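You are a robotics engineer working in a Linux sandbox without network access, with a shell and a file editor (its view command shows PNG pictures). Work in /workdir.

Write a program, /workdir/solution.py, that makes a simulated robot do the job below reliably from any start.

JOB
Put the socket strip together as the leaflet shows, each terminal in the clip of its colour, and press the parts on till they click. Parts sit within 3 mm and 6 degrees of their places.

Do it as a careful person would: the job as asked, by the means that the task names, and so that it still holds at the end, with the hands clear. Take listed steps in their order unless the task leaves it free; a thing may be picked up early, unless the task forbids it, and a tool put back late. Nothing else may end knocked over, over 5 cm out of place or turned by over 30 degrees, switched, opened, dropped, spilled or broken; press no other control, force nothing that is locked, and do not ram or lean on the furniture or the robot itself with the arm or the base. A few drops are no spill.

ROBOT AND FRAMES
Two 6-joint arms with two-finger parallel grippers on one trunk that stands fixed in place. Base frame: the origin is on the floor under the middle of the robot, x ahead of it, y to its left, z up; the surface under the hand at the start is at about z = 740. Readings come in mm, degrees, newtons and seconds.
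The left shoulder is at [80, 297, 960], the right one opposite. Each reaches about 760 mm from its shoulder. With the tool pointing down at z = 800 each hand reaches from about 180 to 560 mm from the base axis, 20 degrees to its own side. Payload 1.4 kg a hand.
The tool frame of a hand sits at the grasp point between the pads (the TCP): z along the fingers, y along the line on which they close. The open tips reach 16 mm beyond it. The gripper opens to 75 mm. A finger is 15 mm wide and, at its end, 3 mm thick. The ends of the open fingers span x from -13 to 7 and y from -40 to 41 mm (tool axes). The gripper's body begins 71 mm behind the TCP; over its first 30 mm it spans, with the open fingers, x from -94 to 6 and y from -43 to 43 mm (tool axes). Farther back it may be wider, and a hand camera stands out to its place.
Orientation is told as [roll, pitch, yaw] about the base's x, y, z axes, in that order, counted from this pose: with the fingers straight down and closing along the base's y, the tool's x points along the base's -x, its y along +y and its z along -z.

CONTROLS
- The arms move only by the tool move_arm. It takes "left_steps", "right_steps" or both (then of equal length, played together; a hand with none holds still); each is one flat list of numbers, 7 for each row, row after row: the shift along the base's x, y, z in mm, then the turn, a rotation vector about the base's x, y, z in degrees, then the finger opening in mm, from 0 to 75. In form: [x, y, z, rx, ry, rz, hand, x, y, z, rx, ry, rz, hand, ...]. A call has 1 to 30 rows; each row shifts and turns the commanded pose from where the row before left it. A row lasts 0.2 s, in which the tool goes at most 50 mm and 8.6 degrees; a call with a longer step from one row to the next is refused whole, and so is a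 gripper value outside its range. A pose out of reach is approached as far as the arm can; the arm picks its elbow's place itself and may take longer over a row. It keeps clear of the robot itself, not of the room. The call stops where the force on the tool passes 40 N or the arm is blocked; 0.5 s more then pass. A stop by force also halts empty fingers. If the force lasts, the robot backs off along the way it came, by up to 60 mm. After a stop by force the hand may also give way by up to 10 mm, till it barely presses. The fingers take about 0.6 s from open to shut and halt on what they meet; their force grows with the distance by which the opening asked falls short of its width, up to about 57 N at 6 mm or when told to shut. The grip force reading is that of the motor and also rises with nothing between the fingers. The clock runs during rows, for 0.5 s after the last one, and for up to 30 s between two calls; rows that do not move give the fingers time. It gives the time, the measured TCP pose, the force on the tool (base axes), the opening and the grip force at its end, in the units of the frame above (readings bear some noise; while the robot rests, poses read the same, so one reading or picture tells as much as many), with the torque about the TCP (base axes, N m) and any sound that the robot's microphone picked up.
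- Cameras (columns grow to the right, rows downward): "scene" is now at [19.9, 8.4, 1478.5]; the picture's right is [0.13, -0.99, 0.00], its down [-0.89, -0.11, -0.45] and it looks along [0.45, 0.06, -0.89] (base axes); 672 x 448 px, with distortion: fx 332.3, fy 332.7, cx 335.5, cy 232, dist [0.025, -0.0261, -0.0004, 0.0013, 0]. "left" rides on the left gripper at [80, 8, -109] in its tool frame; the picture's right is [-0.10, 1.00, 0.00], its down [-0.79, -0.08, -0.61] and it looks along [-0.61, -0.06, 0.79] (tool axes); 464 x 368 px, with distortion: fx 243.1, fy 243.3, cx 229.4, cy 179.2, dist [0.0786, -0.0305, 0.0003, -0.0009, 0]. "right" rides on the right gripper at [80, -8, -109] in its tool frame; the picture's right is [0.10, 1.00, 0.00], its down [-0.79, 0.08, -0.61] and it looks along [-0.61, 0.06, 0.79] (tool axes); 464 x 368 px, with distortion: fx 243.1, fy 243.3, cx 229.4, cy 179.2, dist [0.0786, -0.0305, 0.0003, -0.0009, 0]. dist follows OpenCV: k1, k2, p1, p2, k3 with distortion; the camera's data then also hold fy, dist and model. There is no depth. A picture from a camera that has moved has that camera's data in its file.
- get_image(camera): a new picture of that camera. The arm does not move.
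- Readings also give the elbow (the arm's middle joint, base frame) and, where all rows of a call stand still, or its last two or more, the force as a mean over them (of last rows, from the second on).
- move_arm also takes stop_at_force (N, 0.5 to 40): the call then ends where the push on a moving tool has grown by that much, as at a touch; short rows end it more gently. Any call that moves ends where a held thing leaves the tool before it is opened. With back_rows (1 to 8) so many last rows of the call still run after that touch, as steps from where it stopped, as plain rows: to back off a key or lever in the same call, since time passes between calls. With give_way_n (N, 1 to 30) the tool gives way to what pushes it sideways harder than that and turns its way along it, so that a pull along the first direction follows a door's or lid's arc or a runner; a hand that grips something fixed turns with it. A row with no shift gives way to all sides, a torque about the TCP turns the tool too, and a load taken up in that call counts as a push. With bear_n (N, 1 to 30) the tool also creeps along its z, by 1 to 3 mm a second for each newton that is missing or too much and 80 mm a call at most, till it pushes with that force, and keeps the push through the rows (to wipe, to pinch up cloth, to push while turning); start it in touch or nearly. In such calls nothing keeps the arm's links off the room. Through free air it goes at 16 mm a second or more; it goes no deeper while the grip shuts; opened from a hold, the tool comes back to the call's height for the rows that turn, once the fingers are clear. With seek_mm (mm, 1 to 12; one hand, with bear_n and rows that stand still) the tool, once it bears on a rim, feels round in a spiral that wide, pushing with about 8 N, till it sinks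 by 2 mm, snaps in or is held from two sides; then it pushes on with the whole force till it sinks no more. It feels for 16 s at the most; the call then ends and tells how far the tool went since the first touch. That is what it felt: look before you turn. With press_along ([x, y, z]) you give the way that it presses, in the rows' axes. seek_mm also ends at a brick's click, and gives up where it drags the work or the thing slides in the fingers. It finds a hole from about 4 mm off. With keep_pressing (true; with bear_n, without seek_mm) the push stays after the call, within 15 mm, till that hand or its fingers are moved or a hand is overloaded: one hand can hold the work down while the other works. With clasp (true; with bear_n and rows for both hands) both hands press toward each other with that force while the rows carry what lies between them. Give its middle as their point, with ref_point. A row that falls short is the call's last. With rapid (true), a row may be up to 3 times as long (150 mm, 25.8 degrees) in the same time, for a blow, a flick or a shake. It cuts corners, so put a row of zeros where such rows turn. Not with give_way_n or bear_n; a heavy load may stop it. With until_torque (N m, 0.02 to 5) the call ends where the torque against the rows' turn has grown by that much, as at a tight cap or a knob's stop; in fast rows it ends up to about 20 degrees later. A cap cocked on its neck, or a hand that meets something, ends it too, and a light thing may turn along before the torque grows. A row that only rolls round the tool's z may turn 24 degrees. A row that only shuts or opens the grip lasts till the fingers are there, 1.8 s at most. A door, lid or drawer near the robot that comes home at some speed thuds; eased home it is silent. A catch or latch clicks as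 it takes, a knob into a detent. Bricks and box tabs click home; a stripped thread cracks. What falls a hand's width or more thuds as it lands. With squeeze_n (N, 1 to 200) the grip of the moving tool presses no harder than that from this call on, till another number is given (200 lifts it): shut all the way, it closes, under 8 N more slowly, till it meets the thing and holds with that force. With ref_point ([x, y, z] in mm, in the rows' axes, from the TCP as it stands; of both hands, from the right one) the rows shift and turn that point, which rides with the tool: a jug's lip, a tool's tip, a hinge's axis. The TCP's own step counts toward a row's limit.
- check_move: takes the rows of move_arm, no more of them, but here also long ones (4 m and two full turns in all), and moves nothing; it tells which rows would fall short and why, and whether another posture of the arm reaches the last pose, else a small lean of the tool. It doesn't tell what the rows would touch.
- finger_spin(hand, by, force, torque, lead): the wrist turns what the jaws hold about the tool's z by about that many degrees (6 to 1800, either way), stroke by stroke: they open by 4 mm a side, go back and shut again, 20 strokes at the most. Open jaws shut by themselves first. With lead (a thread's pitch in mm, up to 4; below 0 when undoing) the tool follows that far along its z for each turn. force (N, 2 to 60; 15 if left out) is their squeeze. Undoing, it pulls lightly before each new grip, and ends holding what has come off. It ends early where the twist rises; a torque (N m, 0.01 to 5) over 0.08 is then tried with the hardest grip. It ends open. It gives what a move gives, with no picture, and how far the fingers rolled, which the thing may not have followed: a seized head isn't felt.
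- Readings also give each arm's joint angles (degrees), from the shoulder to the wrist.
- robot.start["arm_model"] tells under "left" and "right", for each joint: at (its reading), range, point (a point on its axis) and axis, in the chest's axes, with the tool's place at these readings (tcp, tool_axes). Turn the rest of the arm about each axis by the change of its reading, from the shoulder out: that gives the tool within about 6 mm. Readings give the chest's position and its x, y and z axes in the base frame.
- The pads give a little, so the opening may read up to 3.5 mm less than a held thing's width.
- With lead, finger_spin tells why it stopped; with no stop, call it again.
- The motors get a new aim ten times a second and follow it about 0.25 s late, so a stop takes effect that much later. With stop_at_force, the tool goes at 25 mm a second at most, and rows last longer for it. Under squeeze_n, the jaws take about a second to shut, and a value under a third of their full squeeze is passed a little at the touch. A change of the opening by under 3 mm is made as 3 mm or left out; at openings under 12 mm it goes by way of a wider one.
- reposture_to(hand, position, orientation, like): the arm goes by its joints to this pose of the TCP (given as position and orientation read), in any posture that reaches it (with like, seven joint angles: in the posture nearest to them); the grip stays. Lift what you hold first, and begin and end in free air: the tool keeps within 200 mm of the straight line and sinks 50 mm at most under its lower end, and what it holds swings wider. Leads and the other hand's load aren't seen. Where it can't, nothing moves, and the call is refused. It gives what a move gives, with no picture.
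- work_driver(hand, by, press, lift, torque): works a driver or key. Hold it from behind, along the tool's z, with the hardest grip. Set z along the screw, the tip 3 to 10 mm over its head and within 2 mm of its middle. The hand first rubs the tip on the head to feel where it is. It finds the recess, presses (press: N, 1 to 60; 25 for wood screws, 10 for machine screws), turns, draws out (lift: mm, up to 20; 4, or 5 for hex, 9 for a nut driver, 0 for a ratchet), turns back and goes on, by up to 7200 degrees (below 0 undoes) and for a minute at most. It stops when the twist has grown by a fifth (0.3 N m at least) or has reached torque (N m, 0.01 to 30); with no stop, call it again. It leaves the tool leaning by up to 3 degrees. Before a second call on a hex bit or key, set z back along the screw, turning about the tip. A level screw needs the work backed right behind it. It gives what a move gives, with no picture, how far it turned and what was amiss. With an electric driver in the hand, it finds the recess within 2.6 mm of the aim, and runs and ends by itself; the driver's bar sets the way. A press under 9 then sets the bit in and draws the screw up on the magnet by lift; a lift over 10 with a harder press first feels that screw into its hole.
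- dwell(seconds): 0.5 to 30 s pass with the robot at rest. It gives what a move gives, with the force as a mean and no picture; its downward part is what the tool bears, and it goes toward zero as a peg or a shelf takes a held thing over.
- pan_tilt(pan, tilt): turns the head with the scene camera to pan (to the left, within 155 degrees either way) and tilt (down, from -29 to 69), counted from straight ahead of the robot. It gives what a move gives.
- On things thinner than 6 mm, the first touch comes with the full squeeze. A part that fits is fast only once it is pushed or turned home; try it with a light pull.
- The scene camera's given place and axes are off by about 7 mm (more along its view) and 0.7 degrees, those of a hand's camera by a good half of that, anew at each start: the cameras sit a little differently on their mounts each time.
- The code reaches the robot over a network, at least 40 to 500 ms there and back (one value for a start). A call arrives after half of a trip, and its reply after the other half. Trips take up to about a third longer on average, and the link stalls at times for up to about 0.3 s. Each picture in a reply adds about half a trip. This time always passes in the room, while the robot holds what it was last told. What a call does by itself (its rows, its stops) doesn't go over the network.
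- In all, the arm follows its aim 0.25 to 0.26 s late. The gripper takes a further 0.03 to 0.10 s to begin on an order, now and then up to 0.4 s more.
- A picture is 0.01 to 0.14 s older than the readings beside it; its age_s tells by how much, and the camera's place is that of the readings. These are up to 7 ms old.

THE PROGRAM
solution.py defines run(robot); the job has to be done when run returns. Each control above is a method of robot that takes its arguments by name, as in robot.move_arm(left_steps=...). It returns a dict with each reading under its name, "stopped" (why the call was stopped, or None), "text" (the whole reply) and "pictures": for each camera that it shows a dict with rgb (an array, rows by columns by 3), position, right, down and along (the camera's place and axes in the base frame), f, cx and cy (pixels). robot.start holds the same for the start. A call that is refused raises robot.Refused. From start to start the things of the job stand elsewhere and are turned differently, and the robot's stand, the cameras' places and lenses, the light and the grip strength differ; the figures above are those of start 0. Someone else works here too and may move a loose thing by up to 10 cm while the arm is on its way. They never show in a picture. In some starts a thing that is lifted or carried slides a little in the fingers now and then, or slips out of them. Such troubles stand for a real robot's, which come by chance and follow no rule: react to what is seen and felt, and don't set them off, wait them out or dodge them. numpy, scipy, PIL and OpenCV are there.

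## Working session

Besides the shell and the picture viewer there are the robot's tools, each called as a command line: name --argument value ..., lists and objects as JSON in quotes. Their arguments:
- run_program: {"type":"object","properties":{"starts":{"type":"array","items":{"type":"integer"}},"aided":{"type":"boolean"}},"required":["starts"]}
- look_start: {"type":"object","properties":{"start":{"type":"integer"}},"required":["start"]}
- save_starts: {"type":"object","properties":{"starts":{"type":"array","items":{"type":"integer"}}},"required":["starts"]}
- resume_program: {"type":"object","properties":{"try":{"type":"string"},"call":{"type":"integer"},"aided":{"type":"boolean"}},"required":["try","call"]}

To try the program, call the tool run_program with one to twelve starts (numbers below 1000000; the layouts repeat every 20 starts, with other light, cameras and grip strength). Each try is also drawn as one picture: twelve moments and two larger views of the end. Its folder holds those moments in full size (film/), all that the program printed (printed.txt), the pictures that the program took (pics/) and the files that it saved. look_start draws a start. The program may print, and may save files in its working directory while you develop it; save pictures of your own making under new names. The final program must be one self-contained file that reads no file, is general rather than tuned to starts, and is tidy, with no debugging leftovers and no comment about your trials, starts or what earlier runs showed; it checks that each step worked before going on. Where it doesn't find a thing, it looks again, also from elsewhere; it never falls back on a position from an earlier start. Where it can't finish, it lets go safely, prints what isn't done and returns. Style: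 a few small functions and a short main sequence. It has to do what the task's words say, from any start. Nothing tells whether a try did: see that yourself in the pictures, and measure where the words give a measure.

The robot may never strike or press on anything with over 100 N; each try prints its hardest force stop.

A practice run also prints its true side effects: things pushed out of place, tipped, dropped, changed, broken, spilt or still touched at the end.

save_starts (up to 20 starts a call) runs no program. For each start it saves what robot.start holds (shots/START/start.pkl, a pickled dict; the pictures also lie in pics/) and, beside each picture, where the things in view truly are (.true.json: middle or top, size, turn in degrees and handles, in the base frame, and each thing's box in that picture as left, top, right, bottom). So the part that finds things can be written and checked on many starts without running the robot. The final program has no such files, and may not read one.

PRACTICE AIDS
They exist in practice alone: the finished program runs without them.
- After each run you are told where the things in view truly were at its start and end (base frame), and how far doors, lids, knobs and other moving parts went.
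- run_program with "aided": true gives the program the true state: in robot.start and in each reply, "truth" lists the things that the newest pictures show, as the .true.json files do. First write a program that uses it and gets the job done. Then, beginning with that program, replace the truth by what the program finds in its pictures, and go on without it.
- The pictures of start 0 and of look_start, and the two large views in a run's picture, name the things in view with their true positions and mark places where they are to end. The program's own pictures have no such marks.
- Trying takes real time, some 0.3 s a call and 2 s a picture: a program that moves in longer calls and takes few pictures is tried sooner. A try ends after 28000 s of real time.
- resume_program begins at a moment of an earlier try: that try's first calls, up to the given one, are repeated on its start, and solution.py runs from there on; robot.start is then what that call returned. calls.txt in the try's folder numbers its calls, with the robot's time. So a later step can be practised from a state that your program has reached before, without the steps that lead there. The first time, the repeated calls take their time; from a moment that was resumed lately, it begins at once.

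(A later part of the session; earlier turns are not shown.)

run_program --starts '[604,605,609,610,611,613,614,616,617,619,623,626]' --aided true

```text
start 604: the program ran to its end; ended at 992 s after 564 calls; force stops 0; side effects: none; picture: runs/054_start604/film.png
truly, at the start (base frame, mm): socket housing middle [460.0, 174.0, 759.0], turned -64.0 degrees; cable grommet middle [441.0, 511.0, 756.0], turned -85.0 degrees; cable grommet middle [449.0, 421.0, 756.0], turned -85.0 degrees; brown terminal middle [382.0, 390.0, 752.0], turned -85.0 degrees; green terminal middle [369.0, 529.0, 752.0], turned -85.0 degrees; blue terminal middle [375.0, 460.0, 752.0], turned -85.0 degrees; carrier frame middle [550.0, 476.0, 751.0], turned -85.0 degrees; socket module middle [456.0, -52.0, 759.0], turned -90.0 degrees; socket module middle [455.0, -212.0, 759.0], turned -90.0 degrees; switch module middle [455.0, -132.0, 757.0], turned -90.0 degrees; switch rocker middle [375.0, -92.0, 750.0], turned -90.0 degrees; switch rocker middle [375.0, -172.0, 750.0], turned -90.0 degrees; cover frame middle [550.0, -133.0, 750.0], turned -90.0 degrees; green terminal tray middle [475.0, 469.0, 746.0], turned -85.0 degrees; green module tray middle [475.0, -132.0, 746.0], turned -90.0 degrees; spray rose middle [640.0, -455.0, 754.0], turned -90.0 degrees
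truly, at the end (base frame, mm): socket housing middle [431.0, 95.0, 759.0], turned -103.0 degrees; cable grommet middle [411.0, 4.0, 766.0], turned -103.0 degrees; carrier frame middle [431.0, 95.0, 779.0], turned 77.0 degrees; socket module middle [443.0, 148.0, 785.0], turned -103.0 degrees; socket module middle [420.0, 42.0, 785.0], turned -104.0 degrees; switch module middle [431.0, 95.0, 784.0], turned -103.0 degrees; switch rocker middle [434.0, 107.0, 797.0], turned -103.0 degrees; switch rocker middle [429.0, 83.0, 797.0], turned -103.0 degrees; cover frame middle [431.0, 95.0, 792.0], turned -103.0 degrees; green terminal tray middle [475.0, 469.0, 746.0], turned -85.0 degrees; spray rose middle [640.0, -455.0, 754.0], turned -90.0 degrees; swirl ring middle [640.0, -530.0, 754.0], turned -90.0 degrees
grommet: the grommet is not where it was
the socket strip is together

start 605: the program ran to its end; ended at 861 s after 439 calls; force stops 0; side effects: none; picture: runs/054_start605/film.png
truly, at the start (base frame, mm): socket housing middle [431.0, -7.0, 759.0], turned -76.0 degrees; cable grommet middle [417.0, 375.0, 756.0], turned -89.0 degrees; cable grommet middle [419.0, 285.0, 756.0], turned -89.0 degrees; brown terminal middle [350.0, 259.0, 752.0], turned -89.0 degrees; green terminal middle [346.0, 399.0, 752.0], turned -89.0 degrees; blue terminal middle [348.0, 329.0, 752.0], turned -89.0 degrees; carrier frame middle [523.0, 333.0, 751.0], turned -89.0 degrees; socket module middle [394.0, -215.0, 759.0], turned -76.0 degrees; socket module middle [433.0, -371.0, 759.0], turned -76.0 degrees; switch module middle [413.0, -293.0, 757.0], turned -76.0 degrees; switch rocker middle [326.0, -274.0, 750.0], turned -76.0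 degrees; switch rocker middle [345.0, -351.0, 750.0], turned -76.0 degrees; cover frame middle [505.0, -270.0, 750.0], turned -76.0 degrees; green module tray middle [432.0, -288.0, 746.0], turned -76.0 degrees; green terminal tray middle [448.0, 331.0, 746.0], turned -89.0 degrees; socket leaflet middle [724.0, 83.0, 873.0], turned -90.0 degrees
truly, at the end (base frame, mm): socket housing middle [367.0, -17.0, 759.0], turned -90.0 degrees; cable grommet middle [367.0, -110.0, 766.0], turned -90.0 degrees; brown terminal middle [367.0, 33.0, 753.0], turned -89.0 degrees; green terminal middle [367.0, -17.0, 753.0], turned -90.0 degrees; blue terminal middle [367.0, -67.0, 753.0], turned -91.0 degrees; carrier frame middle [367.0, -17.0, 779.0], turned -90.0 degrees; socket module middle [367.0, 37.0, 785.0], turned -90.0 degrees; socket module middle [367.0, -71.0, 785.0], turned 89.0 degrees; switch module middle [367.0, -17.0, 784.0], turned -90.0 degrees; switch rocker middle [367.0, -5.0, 797.0], turned -90.0 degrees; switch rocker middle [367.0, -29.0, 797.0], turned 89.0 degrees; cover frame middle [367.0, -17.0, 792.0], turned -90.0 degrees; green terminal tray middle [448.0, 331.0, 746.0], turned -89.0 degrees; green module tray middle [432.0, -288.0, 746.0], turned -76.0 degrees; spray rose middle [590.0, -605.0, 754.0], turned -90.0 degrees
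the socket strip is together

start 609: the program ran to its end; ended at 736 s after 426 calls; force stops 0; side effects: none; picture: runs/054_start609/film.png
truly, at the start (base frame, mm): socket housing middle [441.0, 126.0, 759.0], turned -91.0 degrees; cable grommet middle [324.0, 429.0, 756.0], turned -88.0 degrees; cable grommet middle [327.0, 339.0, 756.0], turned -88.0 degrees; brown terminal middle [259.0, 311.0, 752.0], turned -88.0 degrees; green terminal middle [253.0, 451.0, 752.0], turned -88.0 degrees; blue terminal middle [256.0, 381.0, 752.0], turned -88.0 degrees; carrier frame middle [452.0, 373.0, 751.0], turned -76.0 degrees; socket module middle [365.0, -67.0, 759.0], turned -92.0 degrees; socket module middle [358.0, -227.0, 759.0], turned -92.0 degrees; switch module middle [361.0, -147.0, 757.0], turned -92.0 degrees; switch rocker middle [283.0, -104.0, 750.0], turned -92.0 degrees; switch rocker middle [280.0, -184.0, 750.0], turned -92.0 degrees; cover frame middle [456.0, -151.0, 750.0], turned -92.0 degrees; green terminal tray middle [356.0, 385.0, 746.0], turned -88.0 degrees; green module tray middle [381.0, -148.0, 746.0], turned -92.0 degrees; socket leaflet middle [674.0, 104.0, 873.0], turned -83.0 degrees
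truly, at the end (base frame, mm): socket housing middle [379.0, 83.0, 759.0], turned -91.0 degrees; cable grommet middle [379.0, -11.0, 766.0], turned -91.0 degrees; carrier frame middle [379.0, 83.0, 779.0], turned -91.0 degrees; socket module middle [380.0, 137.0, 785.0], turned -91.0 degrees; socket module middle [379.0, 29.0, 785.0], turned -91.0 degrees; switch module middle [379.0, 83.0, 784.0], turned -91.0 degrees; switch rocker middle [379.0, 95.0, 797.0], turned -90.0 degrees; switch rocker middle [379.0, 71.0, 797.0], turned -91.0 degrees; cover frame middle [379.0, 83.0, 792.0], turned -91.0 degrees; green terminal tray middle [356.0, 385.0, 746.0], turned -88.0 degrees; spray rose middle [540.0, -505.0, 754.0], turned -90.0 degrees; swirl ring middle [540.0, -580.0, 754.0], turned -90.0 degrees; new cartridge middle [535.0, -660.0, 764.0], turned -90.0 degrees; green module tray middle [381.0, -148.0, 746.0], turned -92.0 degrees; white parts tray middle [600.0, -580.0, 746.0], turned -90.0 degrees
the socket strip is together

start 610: the program ran to its end; ended at 792 s after 490 calls; force stops 0; side effects: none; picture: runs/054_start610/film.png
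truly, at the start (base frame, mm): socket housing middle [432.0, 169.0, 759.0], turned -79.0 degrees; cable grommet middle [380.0, 483.0, 756.0], turned -88.0 degrees; cable grommet middle [382.0, 393.0, 756.0], turned -88.0 degrees; brown terminal middle [313.0, 366.0, 752.0], turned -88.0 degrees; green terminal middle [309.0, 506.0, 752.0], turned -88.0 degrees; blue terminal middle [311.0, 436.0, 752.0], turned -88.0 degrees; carrier frame middle [486.0, 440.0, 751.0], turned -88.0 degrees; socket module middle [385.0, -64.0, 759.0], turned -93.0 degrees; socket module middle [376.0, -224.0, 759.0], turned -93.0 degrees; switch module middle [380.0, -144.0, 757.0], turned -93.0 degrees; switch rocker middle [303.0, -99.0, 750.0], turned -93.0 degrees; switch rocker middle [298.0, -179.0, 750.0], turned -93.0 degrees; cover frame middle [475.0, -149.0, 750.0], turned -93.0 degrees; green module tray middle [400.0, -145.0, 746.0], turned -93.0 degrees; green terminal tray middle [411.0, 438.0, 746.0], turned -88.0 degrees; socket leaflet middle [680.0, 160.0, 873.0], turned -90.0 degrees
truly, at the end (base frame, mm): socket housing middle [390.0, 96.0, 759.0], turned -84.0 degrees; carrier frame middle [390.0, 96.0, 779.0], turned -84.0 degrees; socket module middle [385.0, 150.0, 785.0], turned -84.0 degrees; socket module middle [396.0, 42.0, 785.0], turned -85.0 degrees; switch module middle [390.0, 96.0, 784.0], turned -84.0 degrees; switch rocker middle [389.0, 108.0, 797.0], turned -85.0 degrees; switch rocker middle [392.0, 84.0, 797.0], turned -86.0 degrees; cover frame middle [390.0, 96.0, 792.0], turned -85.0 degrees; green terminal tray middle [411.0, 438.0, 746.0], turned -88.0 degrees; spray rose middle [540.0, -455.0, 754.0], turned -90.0 degrees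; swirl ring middle [540.0, -530.0, 754.0], turned -90.0 degrees; new cartridge middle [535.0, -610.0, 764.0], turned -90.0 degrees; white parts tray middle [600.0, -530.0, 746.0], turned -90.0 degrees; green module tray middle [400.0, -145.0, 746.0], turned -93.0 degrees; rubber bumper middle [650.0, -515.0, 756.0], turned -90.0 degrees
grommet: the grommet is not where it was
the socket strip is together

start 611: the program ran to its end; ended at 1100 s after 640 calls; force stops 0; side effects: none; picture: runs/054_start611/film.png
truly, at the start (base frame, mm): socket housing middle [528.0, 155.0, 759.0], turned -99.0 degrees; cable grommet middle [498.0, 474.0, 756.0], turned -76.0 degrees; cable grommet middle [520.0, 387.0, 756.0], turned -76.0 degrees; brown terminal middle [458.0, 346.0, 752.0], turned -76.0 degrees; green terminal middle [424.0, 482.0, 752.0], turned -76.0 degrees; blue terminal middle [441.0, 414.0, 752.0], turned -76.0 degrees; carrier frame middle [611.0, 456.0, 751.0], turned -76.0 degrees; socket module middle [540.0, -28.0, 759.0], turned -89.0 degrees; socket module middle [543.0, -188.0, 759.0], turned -89.0 degrees; switch module middle [542.0, -108.0, 757.0], turned -89.0 degrees; switch rocker middle [461.0, -69.0, 750.0], turned -89.0 degrees; switch rocker middle [463.0, -149.0, 750.0], turned -89.0 degrees; cover frame middle [616.0, -97.0, 750.0], turned -88.0 degrees; green terminal tray middle [538.0, 438.0, 746.0], turned -76.0 degrees; spray rose middle [690.0, -455.0, 754.0], turned -90.0 degrees
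truly, at the end (base frame, mm): socket housing middle [430.0, 117.0, 759.0], turned -91.0 degrees; cable grommet middle [430.0, 23.0, 766.0], turned -91.0 degrees; carrier frame middle [430.0, 117.0, 779.0], turned 89.0 degrees; socket module middle [430.0, 171.0, 785.0], turned -90.0 degrees; socket module middle [429.0, 63.0, 785.0], turned -91.0 degrees; switch rocker middle [430.0, 129.0, 797.0], turned -90.0 degrees; switch rocker middle [430.0, 105.0, 797.0], turned -91.0 degrees; cover frame middle [430.0, 117.0, 792.0], turned -90.0 degrees; green terminal tray middle [538.0, 438.0, 746.0], turned -76.0 degrees
the socket strip is together

start 613: the program ran to its end; ended at 1168 s after 567 calls; force stops 0; side effects: none; picture: runs/054_start613/film.png
truly, at the start (base frame, mm): socket housing middle [366.0, 173.0, 759.0], turned -127.0 degrees; cable grommet middle [378.0, 517.0, 756.0], turned -89.0 degrees; cable grommet middle [379.0, 427.0, 756.0], turned -89.0 degrees; brown terminal middle [310.0, 401.0, 752.0], turned -89.0 degrees; green terminal middle [307.0, 541.0, 752.0], turned -89.0 degrees; blue terminal middle [308.0, 471.0, 752.0], turned -89.0 degrees; carrier frame middle [483.0, 474.0, 751.0], turned -89.0 degrees; socket module middle [391.0, -68.0, 759.0], turned -89.0 degrees; socket module middle [394.0, -228.0, 759.0], turned -89.0 degrees; switch module middle [393.0, -148.0, 757.0], turned -89.0 degrees; switch rocker middle [312.0, -110.0, 750.0], turned -89.0 degrees; switch rocker middle [313.0, -190.0, 750.0], turned -89.0 degrees; cover frame middle [488.0, -147.0, 750.0], turned -89.0 degrees; green module tray middle [413.0, -148.0, 746.0], turned -89.0 degrees; green terminal tray middle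 [408.0, 472.0, 746.0], turned -89.0 degrees; socket leaflet middle [680.0, 160.0, 873.0], turned -90.0 degrees
truly, at the end (base frame, mm): socket housing middle [377.0, 89.0, 759.0], turned -92.0 degrees; cable grommet middle [374.0, -5.0, 766.0], turned -93.0 degrees; carrier frame middle [377.0, 89.0, 779.0], turned 88.0 degrees; socket module middle [379.0, 143.0, 785.0], turned -92.0 degrees; socket module middle [375.0, 35.0, 785.0], turned -93.0 degrees; switch module middle [377.0, 89.0, 784.0], turned -93.0 degrees; switch rocker middle [378.0, 101.0, 797.0], turned -93.0 degrees; switch rocker middle [376.0, 77.0, 797.0], turned -94.0 degrees; cover frame middle [377.0, 89.0, 792.0], turned -92.0 degrees; green terminal tray middle [408.0, 472.0, 746.0], turned -89.0 degrees; spray rose middle [540.0, -455.0, 754.0], turned -90.0 degrees; swirl ring middle [540.0, -530.0, 754.0], turned -90.0 degrees; new cartridge middle [535.0, -610.0, 764.0], turned -90.0 degrees; white parts tray middle [600.0, -530.0, 746.0], turned -90.0 degrees; green module tray middle [413.0, -148.0, 746.0], turned -89.0 degrees
carrier: it slipped out of the fingers
the socket strip is together

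start 614: the program ran to its end; ended at 833 s after 435 calls; force stops 0; side effects: none; picture: runs/054_start614/film.png
truly, at the start (base frame, mm): socket housing middle [360.0, 55.0, 759.0], turned -93.0 degrees; cable grommet middle [381.0, 377.0, 756.0], turned -89.0 degrees; cable grommet middle [383.0, 287.0, 756.0], turned -89.0 degrees; brown terminal middle [314.0, 261.0, 752.0], turned -89.0 degrees; green terminal middle [311.0, 401.0, 752.0], turned -89.0 degrees; blue terminal middle [312.0, 331.0, 752.0], turned -89.0 degrees; carrier frame middle [487.0, 334.0, 751.0], turned -89.0 degrees; socket module middle [362.0, -115.0, 759.0], turned -92.0 degrees; socket module middle [356.0, -275.0, 759.0], turned -92.0 degrees; switch module middle [359.0, -195.0, 757.0], turned -92.0 degrees; switch rocker middle [281.0, -152.0, 750.0], turned -92.0 degrees; switch rocker middle [278.0, -231.0, 750.0], turned -92.0 degrees; cover frame middle [454.0, -198.0, 750.0], turned -92.0 degrees; green module tray middle [379.0, -195.0, 746.0], turned -92.0 degrees; green terminal tray middle [412.0, 333.0, 746.0], turned -89.0 degrees; socket leaflet middle [680.0, 60.0, 873.0], turned -90.0 degrees
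truly, at the end (base frame, mm): socket housing middle [380.0, 45.0, 759.0], turned -93.0 degrees; cable grommet middle [376.0, -48.0, 766.0], turned 87.0 degrees; brown terminal middle [382.0, 95.0, 753.0], turned -92.0 degrees; green terminal middle [380.0, 45.0, 753.0], turned -93.0 degrees; blue terminal middle [377.0, -5.0, 753.0], turned -94.0 degrees; carrier frame middle [380.0, 45.0, 779.0], turned -93.0 degrees; socket module middle [382.0, 99.0, 785.0], turned -93.0 degrees; socket module middle [377.0, -9.0, 785.0], turned -93.0 degrees; switch module middle [380.0, 45.0, 784.0], turned -92.0 degrees; switch rocker middle [380.0, 57.0, 797.0], turned -92.0 degrees; switch rocker middle [379.0, 33.0, 797.0], turned -94.0 degrees; cover frame middle [380.0, 45.0, 792.0], turned -93.0 degrees; green terminal tray middle [424.0, 331.0, 746.0], turned -90.0 degrees; spray rose middle [540.0, -555.0, 754.0], turned -90.0 degrees; green module tray middle [379.0, -195.0, 746.0], turned -92.0 degrees; swirl ring middle [540.0, -630.0, 754.0], turned -90.0 degrees
grommet: the grommet is not where it was
grommet: the toppled grommet lies at another angle
the socket strip is together

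start 616: the program ran to its end; ended at 618 s after 390 calls; force stops 0; side effects: none; picture: runs/054_start616/film.png
truly, at the start (base frame, mm): socket housing middle [372.0, 61.0, 759.0], turned -96.0 degrees; cable grommet middle [343.0, 363.0, 756.0], turned -85.0 degrees; cable grommet middle [350.0, 273.0, 756.0], turned -85.0 degrees; brown terminal middle [283.0, 242.0, 752.0], turned -85.0 degrees; green terminal middle [271.0, 381.0, 752.0], turned -85.0 degrees; blue terminal middle [277.0, 312.0, 752.0], turned -85.0 degrees; carrier frame middle [451.0, 327.0, 751.0], turned -85.0 degrees; socket module middle [388.0, -132.0, 759.0], turned -93.0 degrees; socket module middle [380.0, -291.0, 759.0], turned -93.0 degrees; switch module middle [384.0, -212.0, 757.0], turned -93.0 degrees; switch rocker middle [306.0, -167.0, 750.0], turned -93.0 degrees; switch rocker middle [302.0, -247.0, 750.0], turned -93.0 degrees; cover frame middle [479.0, -217.0, 750.0], turned -93.0 degrees; green module tray middle [404.0, -213.0, 746.0], turned -93.0 degrees; green terminal tray middle [376.0, 320.0, 746.0], turned -85.0 degrees; socket leaflet middle [680.0, 45.0, 873.0], turned -90.0 degrees
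truly, at the end (base frame, mm): socket housing middle [395.0, 46.0, 759.0], turned -96.0 degrees; cable grommet middle [385.0, -48.0, 766.0], turned -96.0 degrees; brown terminal middle [401.0, 95.0, 753.0], turned -95.0 degrees; green terminal middle [395.0, 46.0, 753.0], turned -97.0 degrees; blue terminal middle [390.0, -4.0, 753.0], turned -97.0 degrees; carrier frame middle [395.0, 46.0, 779.0], turned -96.0 degrees; socket module middle [401.0, 99.0, 785.0], turned -96.0 degrees; socket module middle [389.0, -8.0, 785.0], turned -97.0 degrees; switch module middle [395.0, 46.0, 784.0], turned -96.0 degrees; switch rocker middle [397.0, 58.0, 797.0], turned -97.0 degrees; switch rocker middle [394.0, 34.0, 797.0], turned -97.0 degrees; cover frame middle [395.0, 46.0, 792.0], turned -96.0 degrees; green terminal tray middle [376.0, 320.0, 746.0], turned -85.0 degrees; green module tray middle [404.0, -213.0, 746.0], turned -93.0 degrees; spray rose middle [540.0, -555.0, 754.0], turned -90.0 degrees; swirl ring middle [540.0, -630.0, 754.0], turned -90.0 degrees
brown terminal: the brown terminal is not where it was
the socket strip is together

start 617: the program ran to its end; ended at 1185 s after 631 calls; force stops 0; side effects: none; picture: runs/054_start617/film.png
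truly, at the start (base frame, mm): socket housing middle [412.0, 53.0, 759.0], turned -74.0 degrees; cable grommet middle [402.0, 392.0, 756.0], turned -100.0 degrees; cable grommet middle [387.0, 303.0, 756.0], turned -100.0 degrees; brown terminal middle [314.0, 290.0, 752.0], turned -100.0 degrees; green terminal middle [338.0, 428.0, 752.0], turned -100.0 degrees; blue terminal middle [326.0, 359.0, 752.0], turned -100.0 degrees; carrier frame middle [498.0, 330.0, 751.0], turned -100.0 degrees; socket module middle [437.0, -133.0, 759.0], turned -95.0 degrees; socket module middle [422.0, -293.0, 759.0], turned -95.0 degrees; switch module middle [429.0, -213.0, 757.0], turned -95.0 degrees; switch rocker middle [353.0, -166.0, 750.0], turned -95.0 degrees; switch rocker middle [346.0, -245.0, 750.0], turned -95.0 degrees; cover frame middle [524.0, -222.0, 750.0], turned -95.0 degrees; green terminal tray middle [424.0, 342.0, 746.0], turned -100.0 degrees; green module tray middle [449.0, -215.0, 746.0], turned -95.0 degrees; spray rose middle [590.0, -555.0, 754.0], turned -90.0 degrees
truly, at the end (base frame, mm): socket housing middle [357.0, 35.0, 759.0], turned -88.0 degrees; cable grommet middle [360.0, -59.0, 766.0], turned -88.0 degrees; brown terminal middle [355.0, 85.0, 753.0], turned -87.0 degrees; green terminal middle [357.0, 35.0, 753.0], turned 92.0 degrees; blue terminal middle [358.0, -15.0, 753.0], turned 91.0 degrees; carrier frame middle [357.0, 35.0, 779.0], turned -88.0 degrees; socket module middle [355.0, 89.0, 785.0], turned -87.0 degrees; socket module middle [359.0, -19.0, 785.0], turned -88.0 degrees; switch module middle [357.0, 35.0, 784.0], turned -88.0 degrees; switch rocker middle [356.0, 47.0, 797.0], turned -88.0 degrees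; switch rocker middle [357.0, 23.0, 797.0], turned -89.0 degrees; cover frame middle [357.0, 35.0, 792.0], turned -88.0 degrees; green terminal tray middle [424.0, 342.0, 746.0], turned -100.0 degrees; green module tray middle [449.0, -215.0, 746.0], turned -95.0 degrees; spray rose middle [590.0, -555.0, 754.0], turned -90.0 degrees; swirl ring middle [590.0, -630.0, 754.0], turned -90.0 degrees
green terminal: the green terminal is not where it was
the socket strip is together

start 619: the program ran to its end; ended at 706 s after 404 calls; force stops 0; side effects: none; picture: runs/054_start619/film.png
truly, at the start (base frame, mm): socket housing middle [436.0, 167.0, 759.0], turned -114.0 degrees; cable grommet middle [396.0, 521.0, 756.0], turned -93.0 degrees; cable grommet middle [391.0, 431.0, 756.0], turned -93.0 degrees; brown terminal middle [319.0, 411.0, 752.0], turned -93.0 degrees; green terminal middle [327.0, 550.0, 752.0], turned -93.0 degrees; blue terminal middle [323.0, 480.0, 752.0], turned -93.0 degrees; carrier frame middle [498.0, 470.0, 751.0], turned -93.0 degrees; socket module middle [415.0, -59.0, 759.0], turned -96.0 degrees; socket module middle [399.0, -218.0, 759.0], turned -96.0 degrees; switch module middle [407.0, -138.0, 757.0], turned -96.0 degrees; switch rocker middle [332.0, -90.0, 750.0], turned -96.0 degrees; switch rocker middle [323.0, -170.0, 750.0], turned -96.0 degrees; cover frame middle [501.0, -148.0, 750.0], turned -96.0 degrees; green module tray middle [427.0, -140.0, 746.0], turned -96.0 degrees; green terminal tray middle [423.0, 475.0, 746.0], turned -93.0 degrees
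truly, at the end (base frame, mm): socket housing middle [357.0, 109.0, 759.0], turned -90.0 degrees; cable grommet middle [358.0, 15.0, 766.0], turned -89.0 degrees; carrier frame middle [357.0, 109.0, 779.0], turned 91.0 degrees; socket module middle [356.0, 163.0, 785.0], turned -89.0 degrees; socket module middle [357.0, 55.0, 785.0], turned -90.0 degrees; switch module middle [357.0, 109.0, 784.0], turned -89.0 degrees; switch rocker middle [357.0, 121.0, 797.0], turned -89.0 degrees; switch rocker middle [357.0, 97.0, 797.0], turned -90.0 degrees; cover frame middle [357.0, 109.0, 792.0], turned -90.0 degrees; green terminal tray middle [423.0, 475.0, 746.0], turned -93.0 degrees; spray rose middle [590.0, -455.0, 754.0], turned -90.0 degrees; swirl ring middle [590.0, -530.0, 754.0], turned -90.0 degrees; new cartridge middle [585.0, -610.0, 764.0], turned -90.0 degrees; green module tray middle [427.0, -140.0, 746.0], turned -96.0 degrees
the socket strip is together

start 623: the program ran to its end; ended at 738 s after 452 calls; force stops 0; side effects: none; picture: runs/054_start623/film.png
truly, at the start (base frame, mm): socket housing middle [503.0, 50.0, 759.0], turned -59.0 degrees; cable grommet middle [478.0, 371.0, 756.0], turned -88.0 degrees; cable grommet middle [482.0, 281.0, 756.0], turned -88.0 degrees; brown terminal middle [413.0, 253.0, 752.0], turned -88.0 degrees; green terminal middle [407.0, 393.0, 752.0], turned -88.0 degrees; blue terminal middle [410.0, 323.0, 752.0], turned -88.0 degrees; carrier frame middle [585.0, 331.0, 751.0], turned -88.0 degrees; socket module middle [478.0, -164.0, 759.0], turned -99.0 degrees; socket module middle [453.0, -322.0, 759.0], turned -99.0 degrees; switch module middle [465.0, -243.0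, 757.0], turned -99.0 degrees; switch rocker middle [393.0, -191.0, 750.0], turned -99.0 degrees; switch rocker middle [380.0, -270.0, 750.0], turned -99.0 degrees; cover frame middle [559.0, -258.0, 750.0], turned -99.0 degrees; green module tray middle [485.0, -247.0, 746.0], turned -99.0 degrees; green terminal tray middle [510.0, 327.0, 746.0], turned -88.0 degrees
truly, at the end (base frame, mm): socket housing middle [386.0, 4.0, 759.0], turned -90.0 degrees; cable grommet middle [387.0, -90.0, 766.0], turned -90.0 degrees; brown terminal middle [386.0, 54.0, 753.0], turned -89.0 degrees; green terminal middle [386.0, 4.0, 753.0], turned -90.0 degrees; blue terminal middle [386.0, -46.0, 753.0], turned -91.0 degrees; carrier frame middle [386.0, 4.0, 779.0], turned -90.0 degrees; socket module middle [385.0, 58.0, 785.0], turned -90.0 degrees; socket module middle [386.0, -50.0, 785.0], turned -90.0 degrees; switch module middle [386.0, 4.0, 784.0], turned -90.0 degrees; switch rocker middle [386.0, 16.0, 797.0], turned -90.0 degrees; switch rocker middle [386.0, -8.0, 797.0], turned -91.0 degrees; cover frame middle [386.0, 4.0, 792.0], turned -90.0 degrees; green terminal tray middle [510.0, 327.0, 746.0], turned -88.0 degrees; green module tray middle [485.0, -247.0, 746.0], turned -99.0 degrees; spray rose middle [640.0, -555.0, 754.0], turned -90.0 degrees
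the socket strip is together

start 626: the program ran to its end; ended at 725 s after 447 calls; force stops 0; side effects: none; picture: runs/054_start626/film.png
truly, at the start (base frame, mm): socket housing middle [475.0, -51.0, 759.0], turned -76.0 degrees; cable grommet middle [476.0, 291.0, 756.0], turned -94.0 degrees; cable grommet middle [470.0, 201.0, 756.0], turned -94.0 degrees; brown terminal middle [398.0, 181.0, 752.0], turned -94.0 degrees; green terminal middle [408.0, 321.0, 752.0], turned -94.0 degrees; blue terminal middle [403.0, 251.0, 752.0], turned -94.0 degrees; carrier frame middle [578.0, 239.0, 751.0], turned -94.0 degrees; socket module middle [462.0, -248.0, 759.0], turned -84.0 degrees; socket module middle [479.0, -407.0, 759.0], turned -84.0 degrees; switch module middle [471.0, -327.0, 757.0], turned -84.0 degrees; switch rocker middle [387.0, -296.0, 750.0], turned -84.0 degrees; switch rocker middle [396.0, -376.0, 750.0], turned -84.0 degrees; cover frame middle [565.0, -317.0, 750.0], turned -84.0 degrees; green terminal tray middle [503.0, 244.0, 746.0], turned -94.0 degrees; green module tray middle [490.0, -325.0, 746.0], turned -84.0 degrees
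truly, at the end (base frame, mm): socket housing middle [419.0, -18.0, 759.0], turned -89.0 degrees; cable grommet middle [421.0, -111.0, 766.0], turned -89.0 degrees; brown terminal middle [418.0, 32.0, 753.0], turned -88.0 degrees; green terminal middle [419.0, -18.0, 753.0], turned 91.0 degrees; blue terminal middle [420.0, -68.0, 753.0], turned -90.0 degrees; carrier frame middle [419.0, -18.0, 779.0], turned -89.0 degrees; socket module middle [418.0, 36.0, 785.0], turned -88.0 degrees; socket module middle [420.0, -72.0, 785.0], turned 91.0 degrees; switch module middle [419.0, -18.0, 784.0], turned -88.0 degrees; switch rocker middle [418.0, -6.0, 797.0], turned -89.0 degrees; switch rocker middle [419.0, -30.0, 797.0], turned -89.0 degrees; cover frame middle [419.0, -18.0, 792.0], turned -89.0 degrees; green module tray middle [490.0, -325.0, 746.0], turned -84.0 degrees; green terminal tray middle [503.0, 244.0, 746.0], turned -94.0 degrees
the socket strip is together
```

```bash
cd /workdir; cat dev/hd.py | head -30; python dev/hd.py 054 | cut -c1-260; grep -E "===|MISHAP|!!.*stop|groove" runs/054_start614/log.txt | cut -c1-150 | head -24
```

```text
# hd.py runs : sounds, stops and mishaps, and the end poses against the seats
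import sys,glob,pickle,collections,numpy as np
S={'brown':([-50],13),'green t':([0],13),'blue':([50],13),'grommet':([-93.5,93.5],26),'carrier':([0],39),'socket m':([-54,54],45),'switch m':([0],44),'rocker':([-12,12],57),'cover':([0],52)}
for r in sys.argv[1:]:
  for d in sorted(glob.glob(f'/workdir/runs/{r}*')):
    C=pickle.load(open(d+'/calls.pkl','rb'));H=collections.Counter(str(o.get('heard')) for _,_,_,o in C if o.get('heard'));worst=np.zeros(3);seen={}
    for n,_,_,o in C:
        T=o.get('truth') or [];h=[t for t in T if 'housing' in t['name']]
        if not h: continue
        h=h[0];a=np.radians(h['yaw']);R=np.array([[np.cos(a),np.sin(a)],[-np.sin(a),np.cos(a)]])
        for t in T:
            for k,(xs,z) in S.items():
                if k in t['name'] and 'tray' not in t['name']:
                    p=R@(np.array(t['centre'][:2])-h['centre'][:2])
                    if abs(p[0])<105 and abs(p[1])<20:
                        x=min(xs,key=lambda x:abs(x-p[0]));seen[k,x]=np.array([np.hypot(p[0]-x,p[1]),abs(t['centre'][2]-740-z),max(abs((t['yaw']-h['yaw']+90)%180-90),t['tilt'])])
    W=np.array(list(seen.values()) or [[0,0,0]])
    print(d.split('/')[-1],dict(H),'seated',len(seen),'worst',W.max(0).round(1),[k for k,v in seen.items() if (v>[2.2,1.5,3]).any()],'Fmax',round(max(np.linalg.norm(o[s+'_wrist_force']) for _,_,_,o in C for s in('left','right') if s+'_wrist_force' in o)))
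054_start604 {'snap': 10} seated 12 worst [1.2 0.  1. ] [] Fmax 28
054_start605 {'snap': 10} seated 12 worst [0.5 0.  1. ] [] Fmax 23
054_start609 {'snap': 10} seated 12 worst [1.7 0.  1. ] [] Fmax 22
054_start610 {'snap': 10} seated 12 worst [1.3 0.  2. ] [] Fmax 23
054_start611 {'snap': 10} seated 12 worst [1.7 0.  1. ] [] Fmax 27
054_start613 {'snap': 10} seated 12 worst [0.9 0.  2. ] [] Fmax 25
054_start614 {'snap': 10} seated 12 worst [1. 0. 1.] [] Fmax 22
054_start616 {'snap': 10} seated 12 worst [1.1 0.  1. ] [] Fmax 23
054_start617 {'snap': 10} seated 12 worst [0.7 0.  1. ] [] Fmax 33
054_start619 {'snap': 10} seated 12 worst [1.1 0.  2. ] [] Fmax 21
054_start623 {'snap': 10} seated 12 worst [1.1 0.  1. ] [] Fmax 22
054_start626 {'snap': 10} seated 12 worst [0.8 0.  1. ] [] Fmax 23
[12] === fit brown terminal left 0 [  0. -15. -75.] [  0. -15. -90.]
[41] === fit green terminal left 0 [  0. -15. -75.] [ -0.   -15.   -93.46]
[72] === fit blue terminal left 0 [  0. -15. -75.] [ -0.   -15.   -93.36]
[101] === fit grommet left 0 [ -0. -15.  -0.] [  0.   -15.    -2.06]
[130] === fit grommet left 0 [ -0. -15.  -0.] [ -0.   -15.    -3.17]
[138] MISHAP grommet the grommet is not where it was
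[142] === fit grommet left 0 [ -0. -15. -15.] [ -0. -15.  -0.]
[144] MISHAP grommet the toppled grommet lies at another angle
[144] === move toppled grommet left 4.00 [436.69 418.29] [420.  417.5] [ -0.  -15.    1.5]
[156] === move toppled grommet left 8.00 [420.  417.5] [423.  412.3] [ -0. -40.  30.]
[159] groove 1.1924431
[174] === fit grommet left 0 [  0. -15.  30.] [  0. -15.  -0.]
[206] === fit carrier left 0 [  0. -15. -90.] [  0.   -15.   -92.33]
[240] === fit socket right 0 [  0. -20.  90.] [  0.   -20.    87.56]
[279] === fit socket right 0 [  0. -15.  90.] [  0.   -15.    86.68]
[312] === fit switch right 0 [  0. -15.  90.] [  0.   -15.    87.03]
[347] === fit rocker right 0 [  0. -15.  90.] [  0.   -15.    86.92]
[375] === fit rocker right 0 [  0. -15.  90.] [  0.   -15.    86.42]
[404] === fit cover right 0 [  0. -15.  90.] [  0.   -15.    86.63]
```

```bash
cd /workdir && diff -r src dev/src_054 && echo same; cat dev/final.py; python dev/final.py; python -c "import solution" && echo ok; wc solution.py; md5sum solution.py
```

```text
same
# builds the final solution.py: the sources without the development lines
import glob,re
out=[]
for f in sorted(glob.glob('/workdir/src/[a-y]_*.py')):
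    for l in open(f):
        if re.match(r'\s*(log|debug|lagged)\(',l) or l.rstrip().endswith('# dev'): continue
        out.append(l)
s=''.join(out).rstrip()+'\n'
open('/workdir/solution.py','w').write(s)
for i,l in enumerate(s.split('\n')):
    if len(l)>120: print('long',i+1,len(l))
print(len(s.split('\n')),'lines')
1185 lines
ok
 1184  7404 57621 solution.py
4f3b0562f361d6c332be2839bfbbf079  solution.py
```

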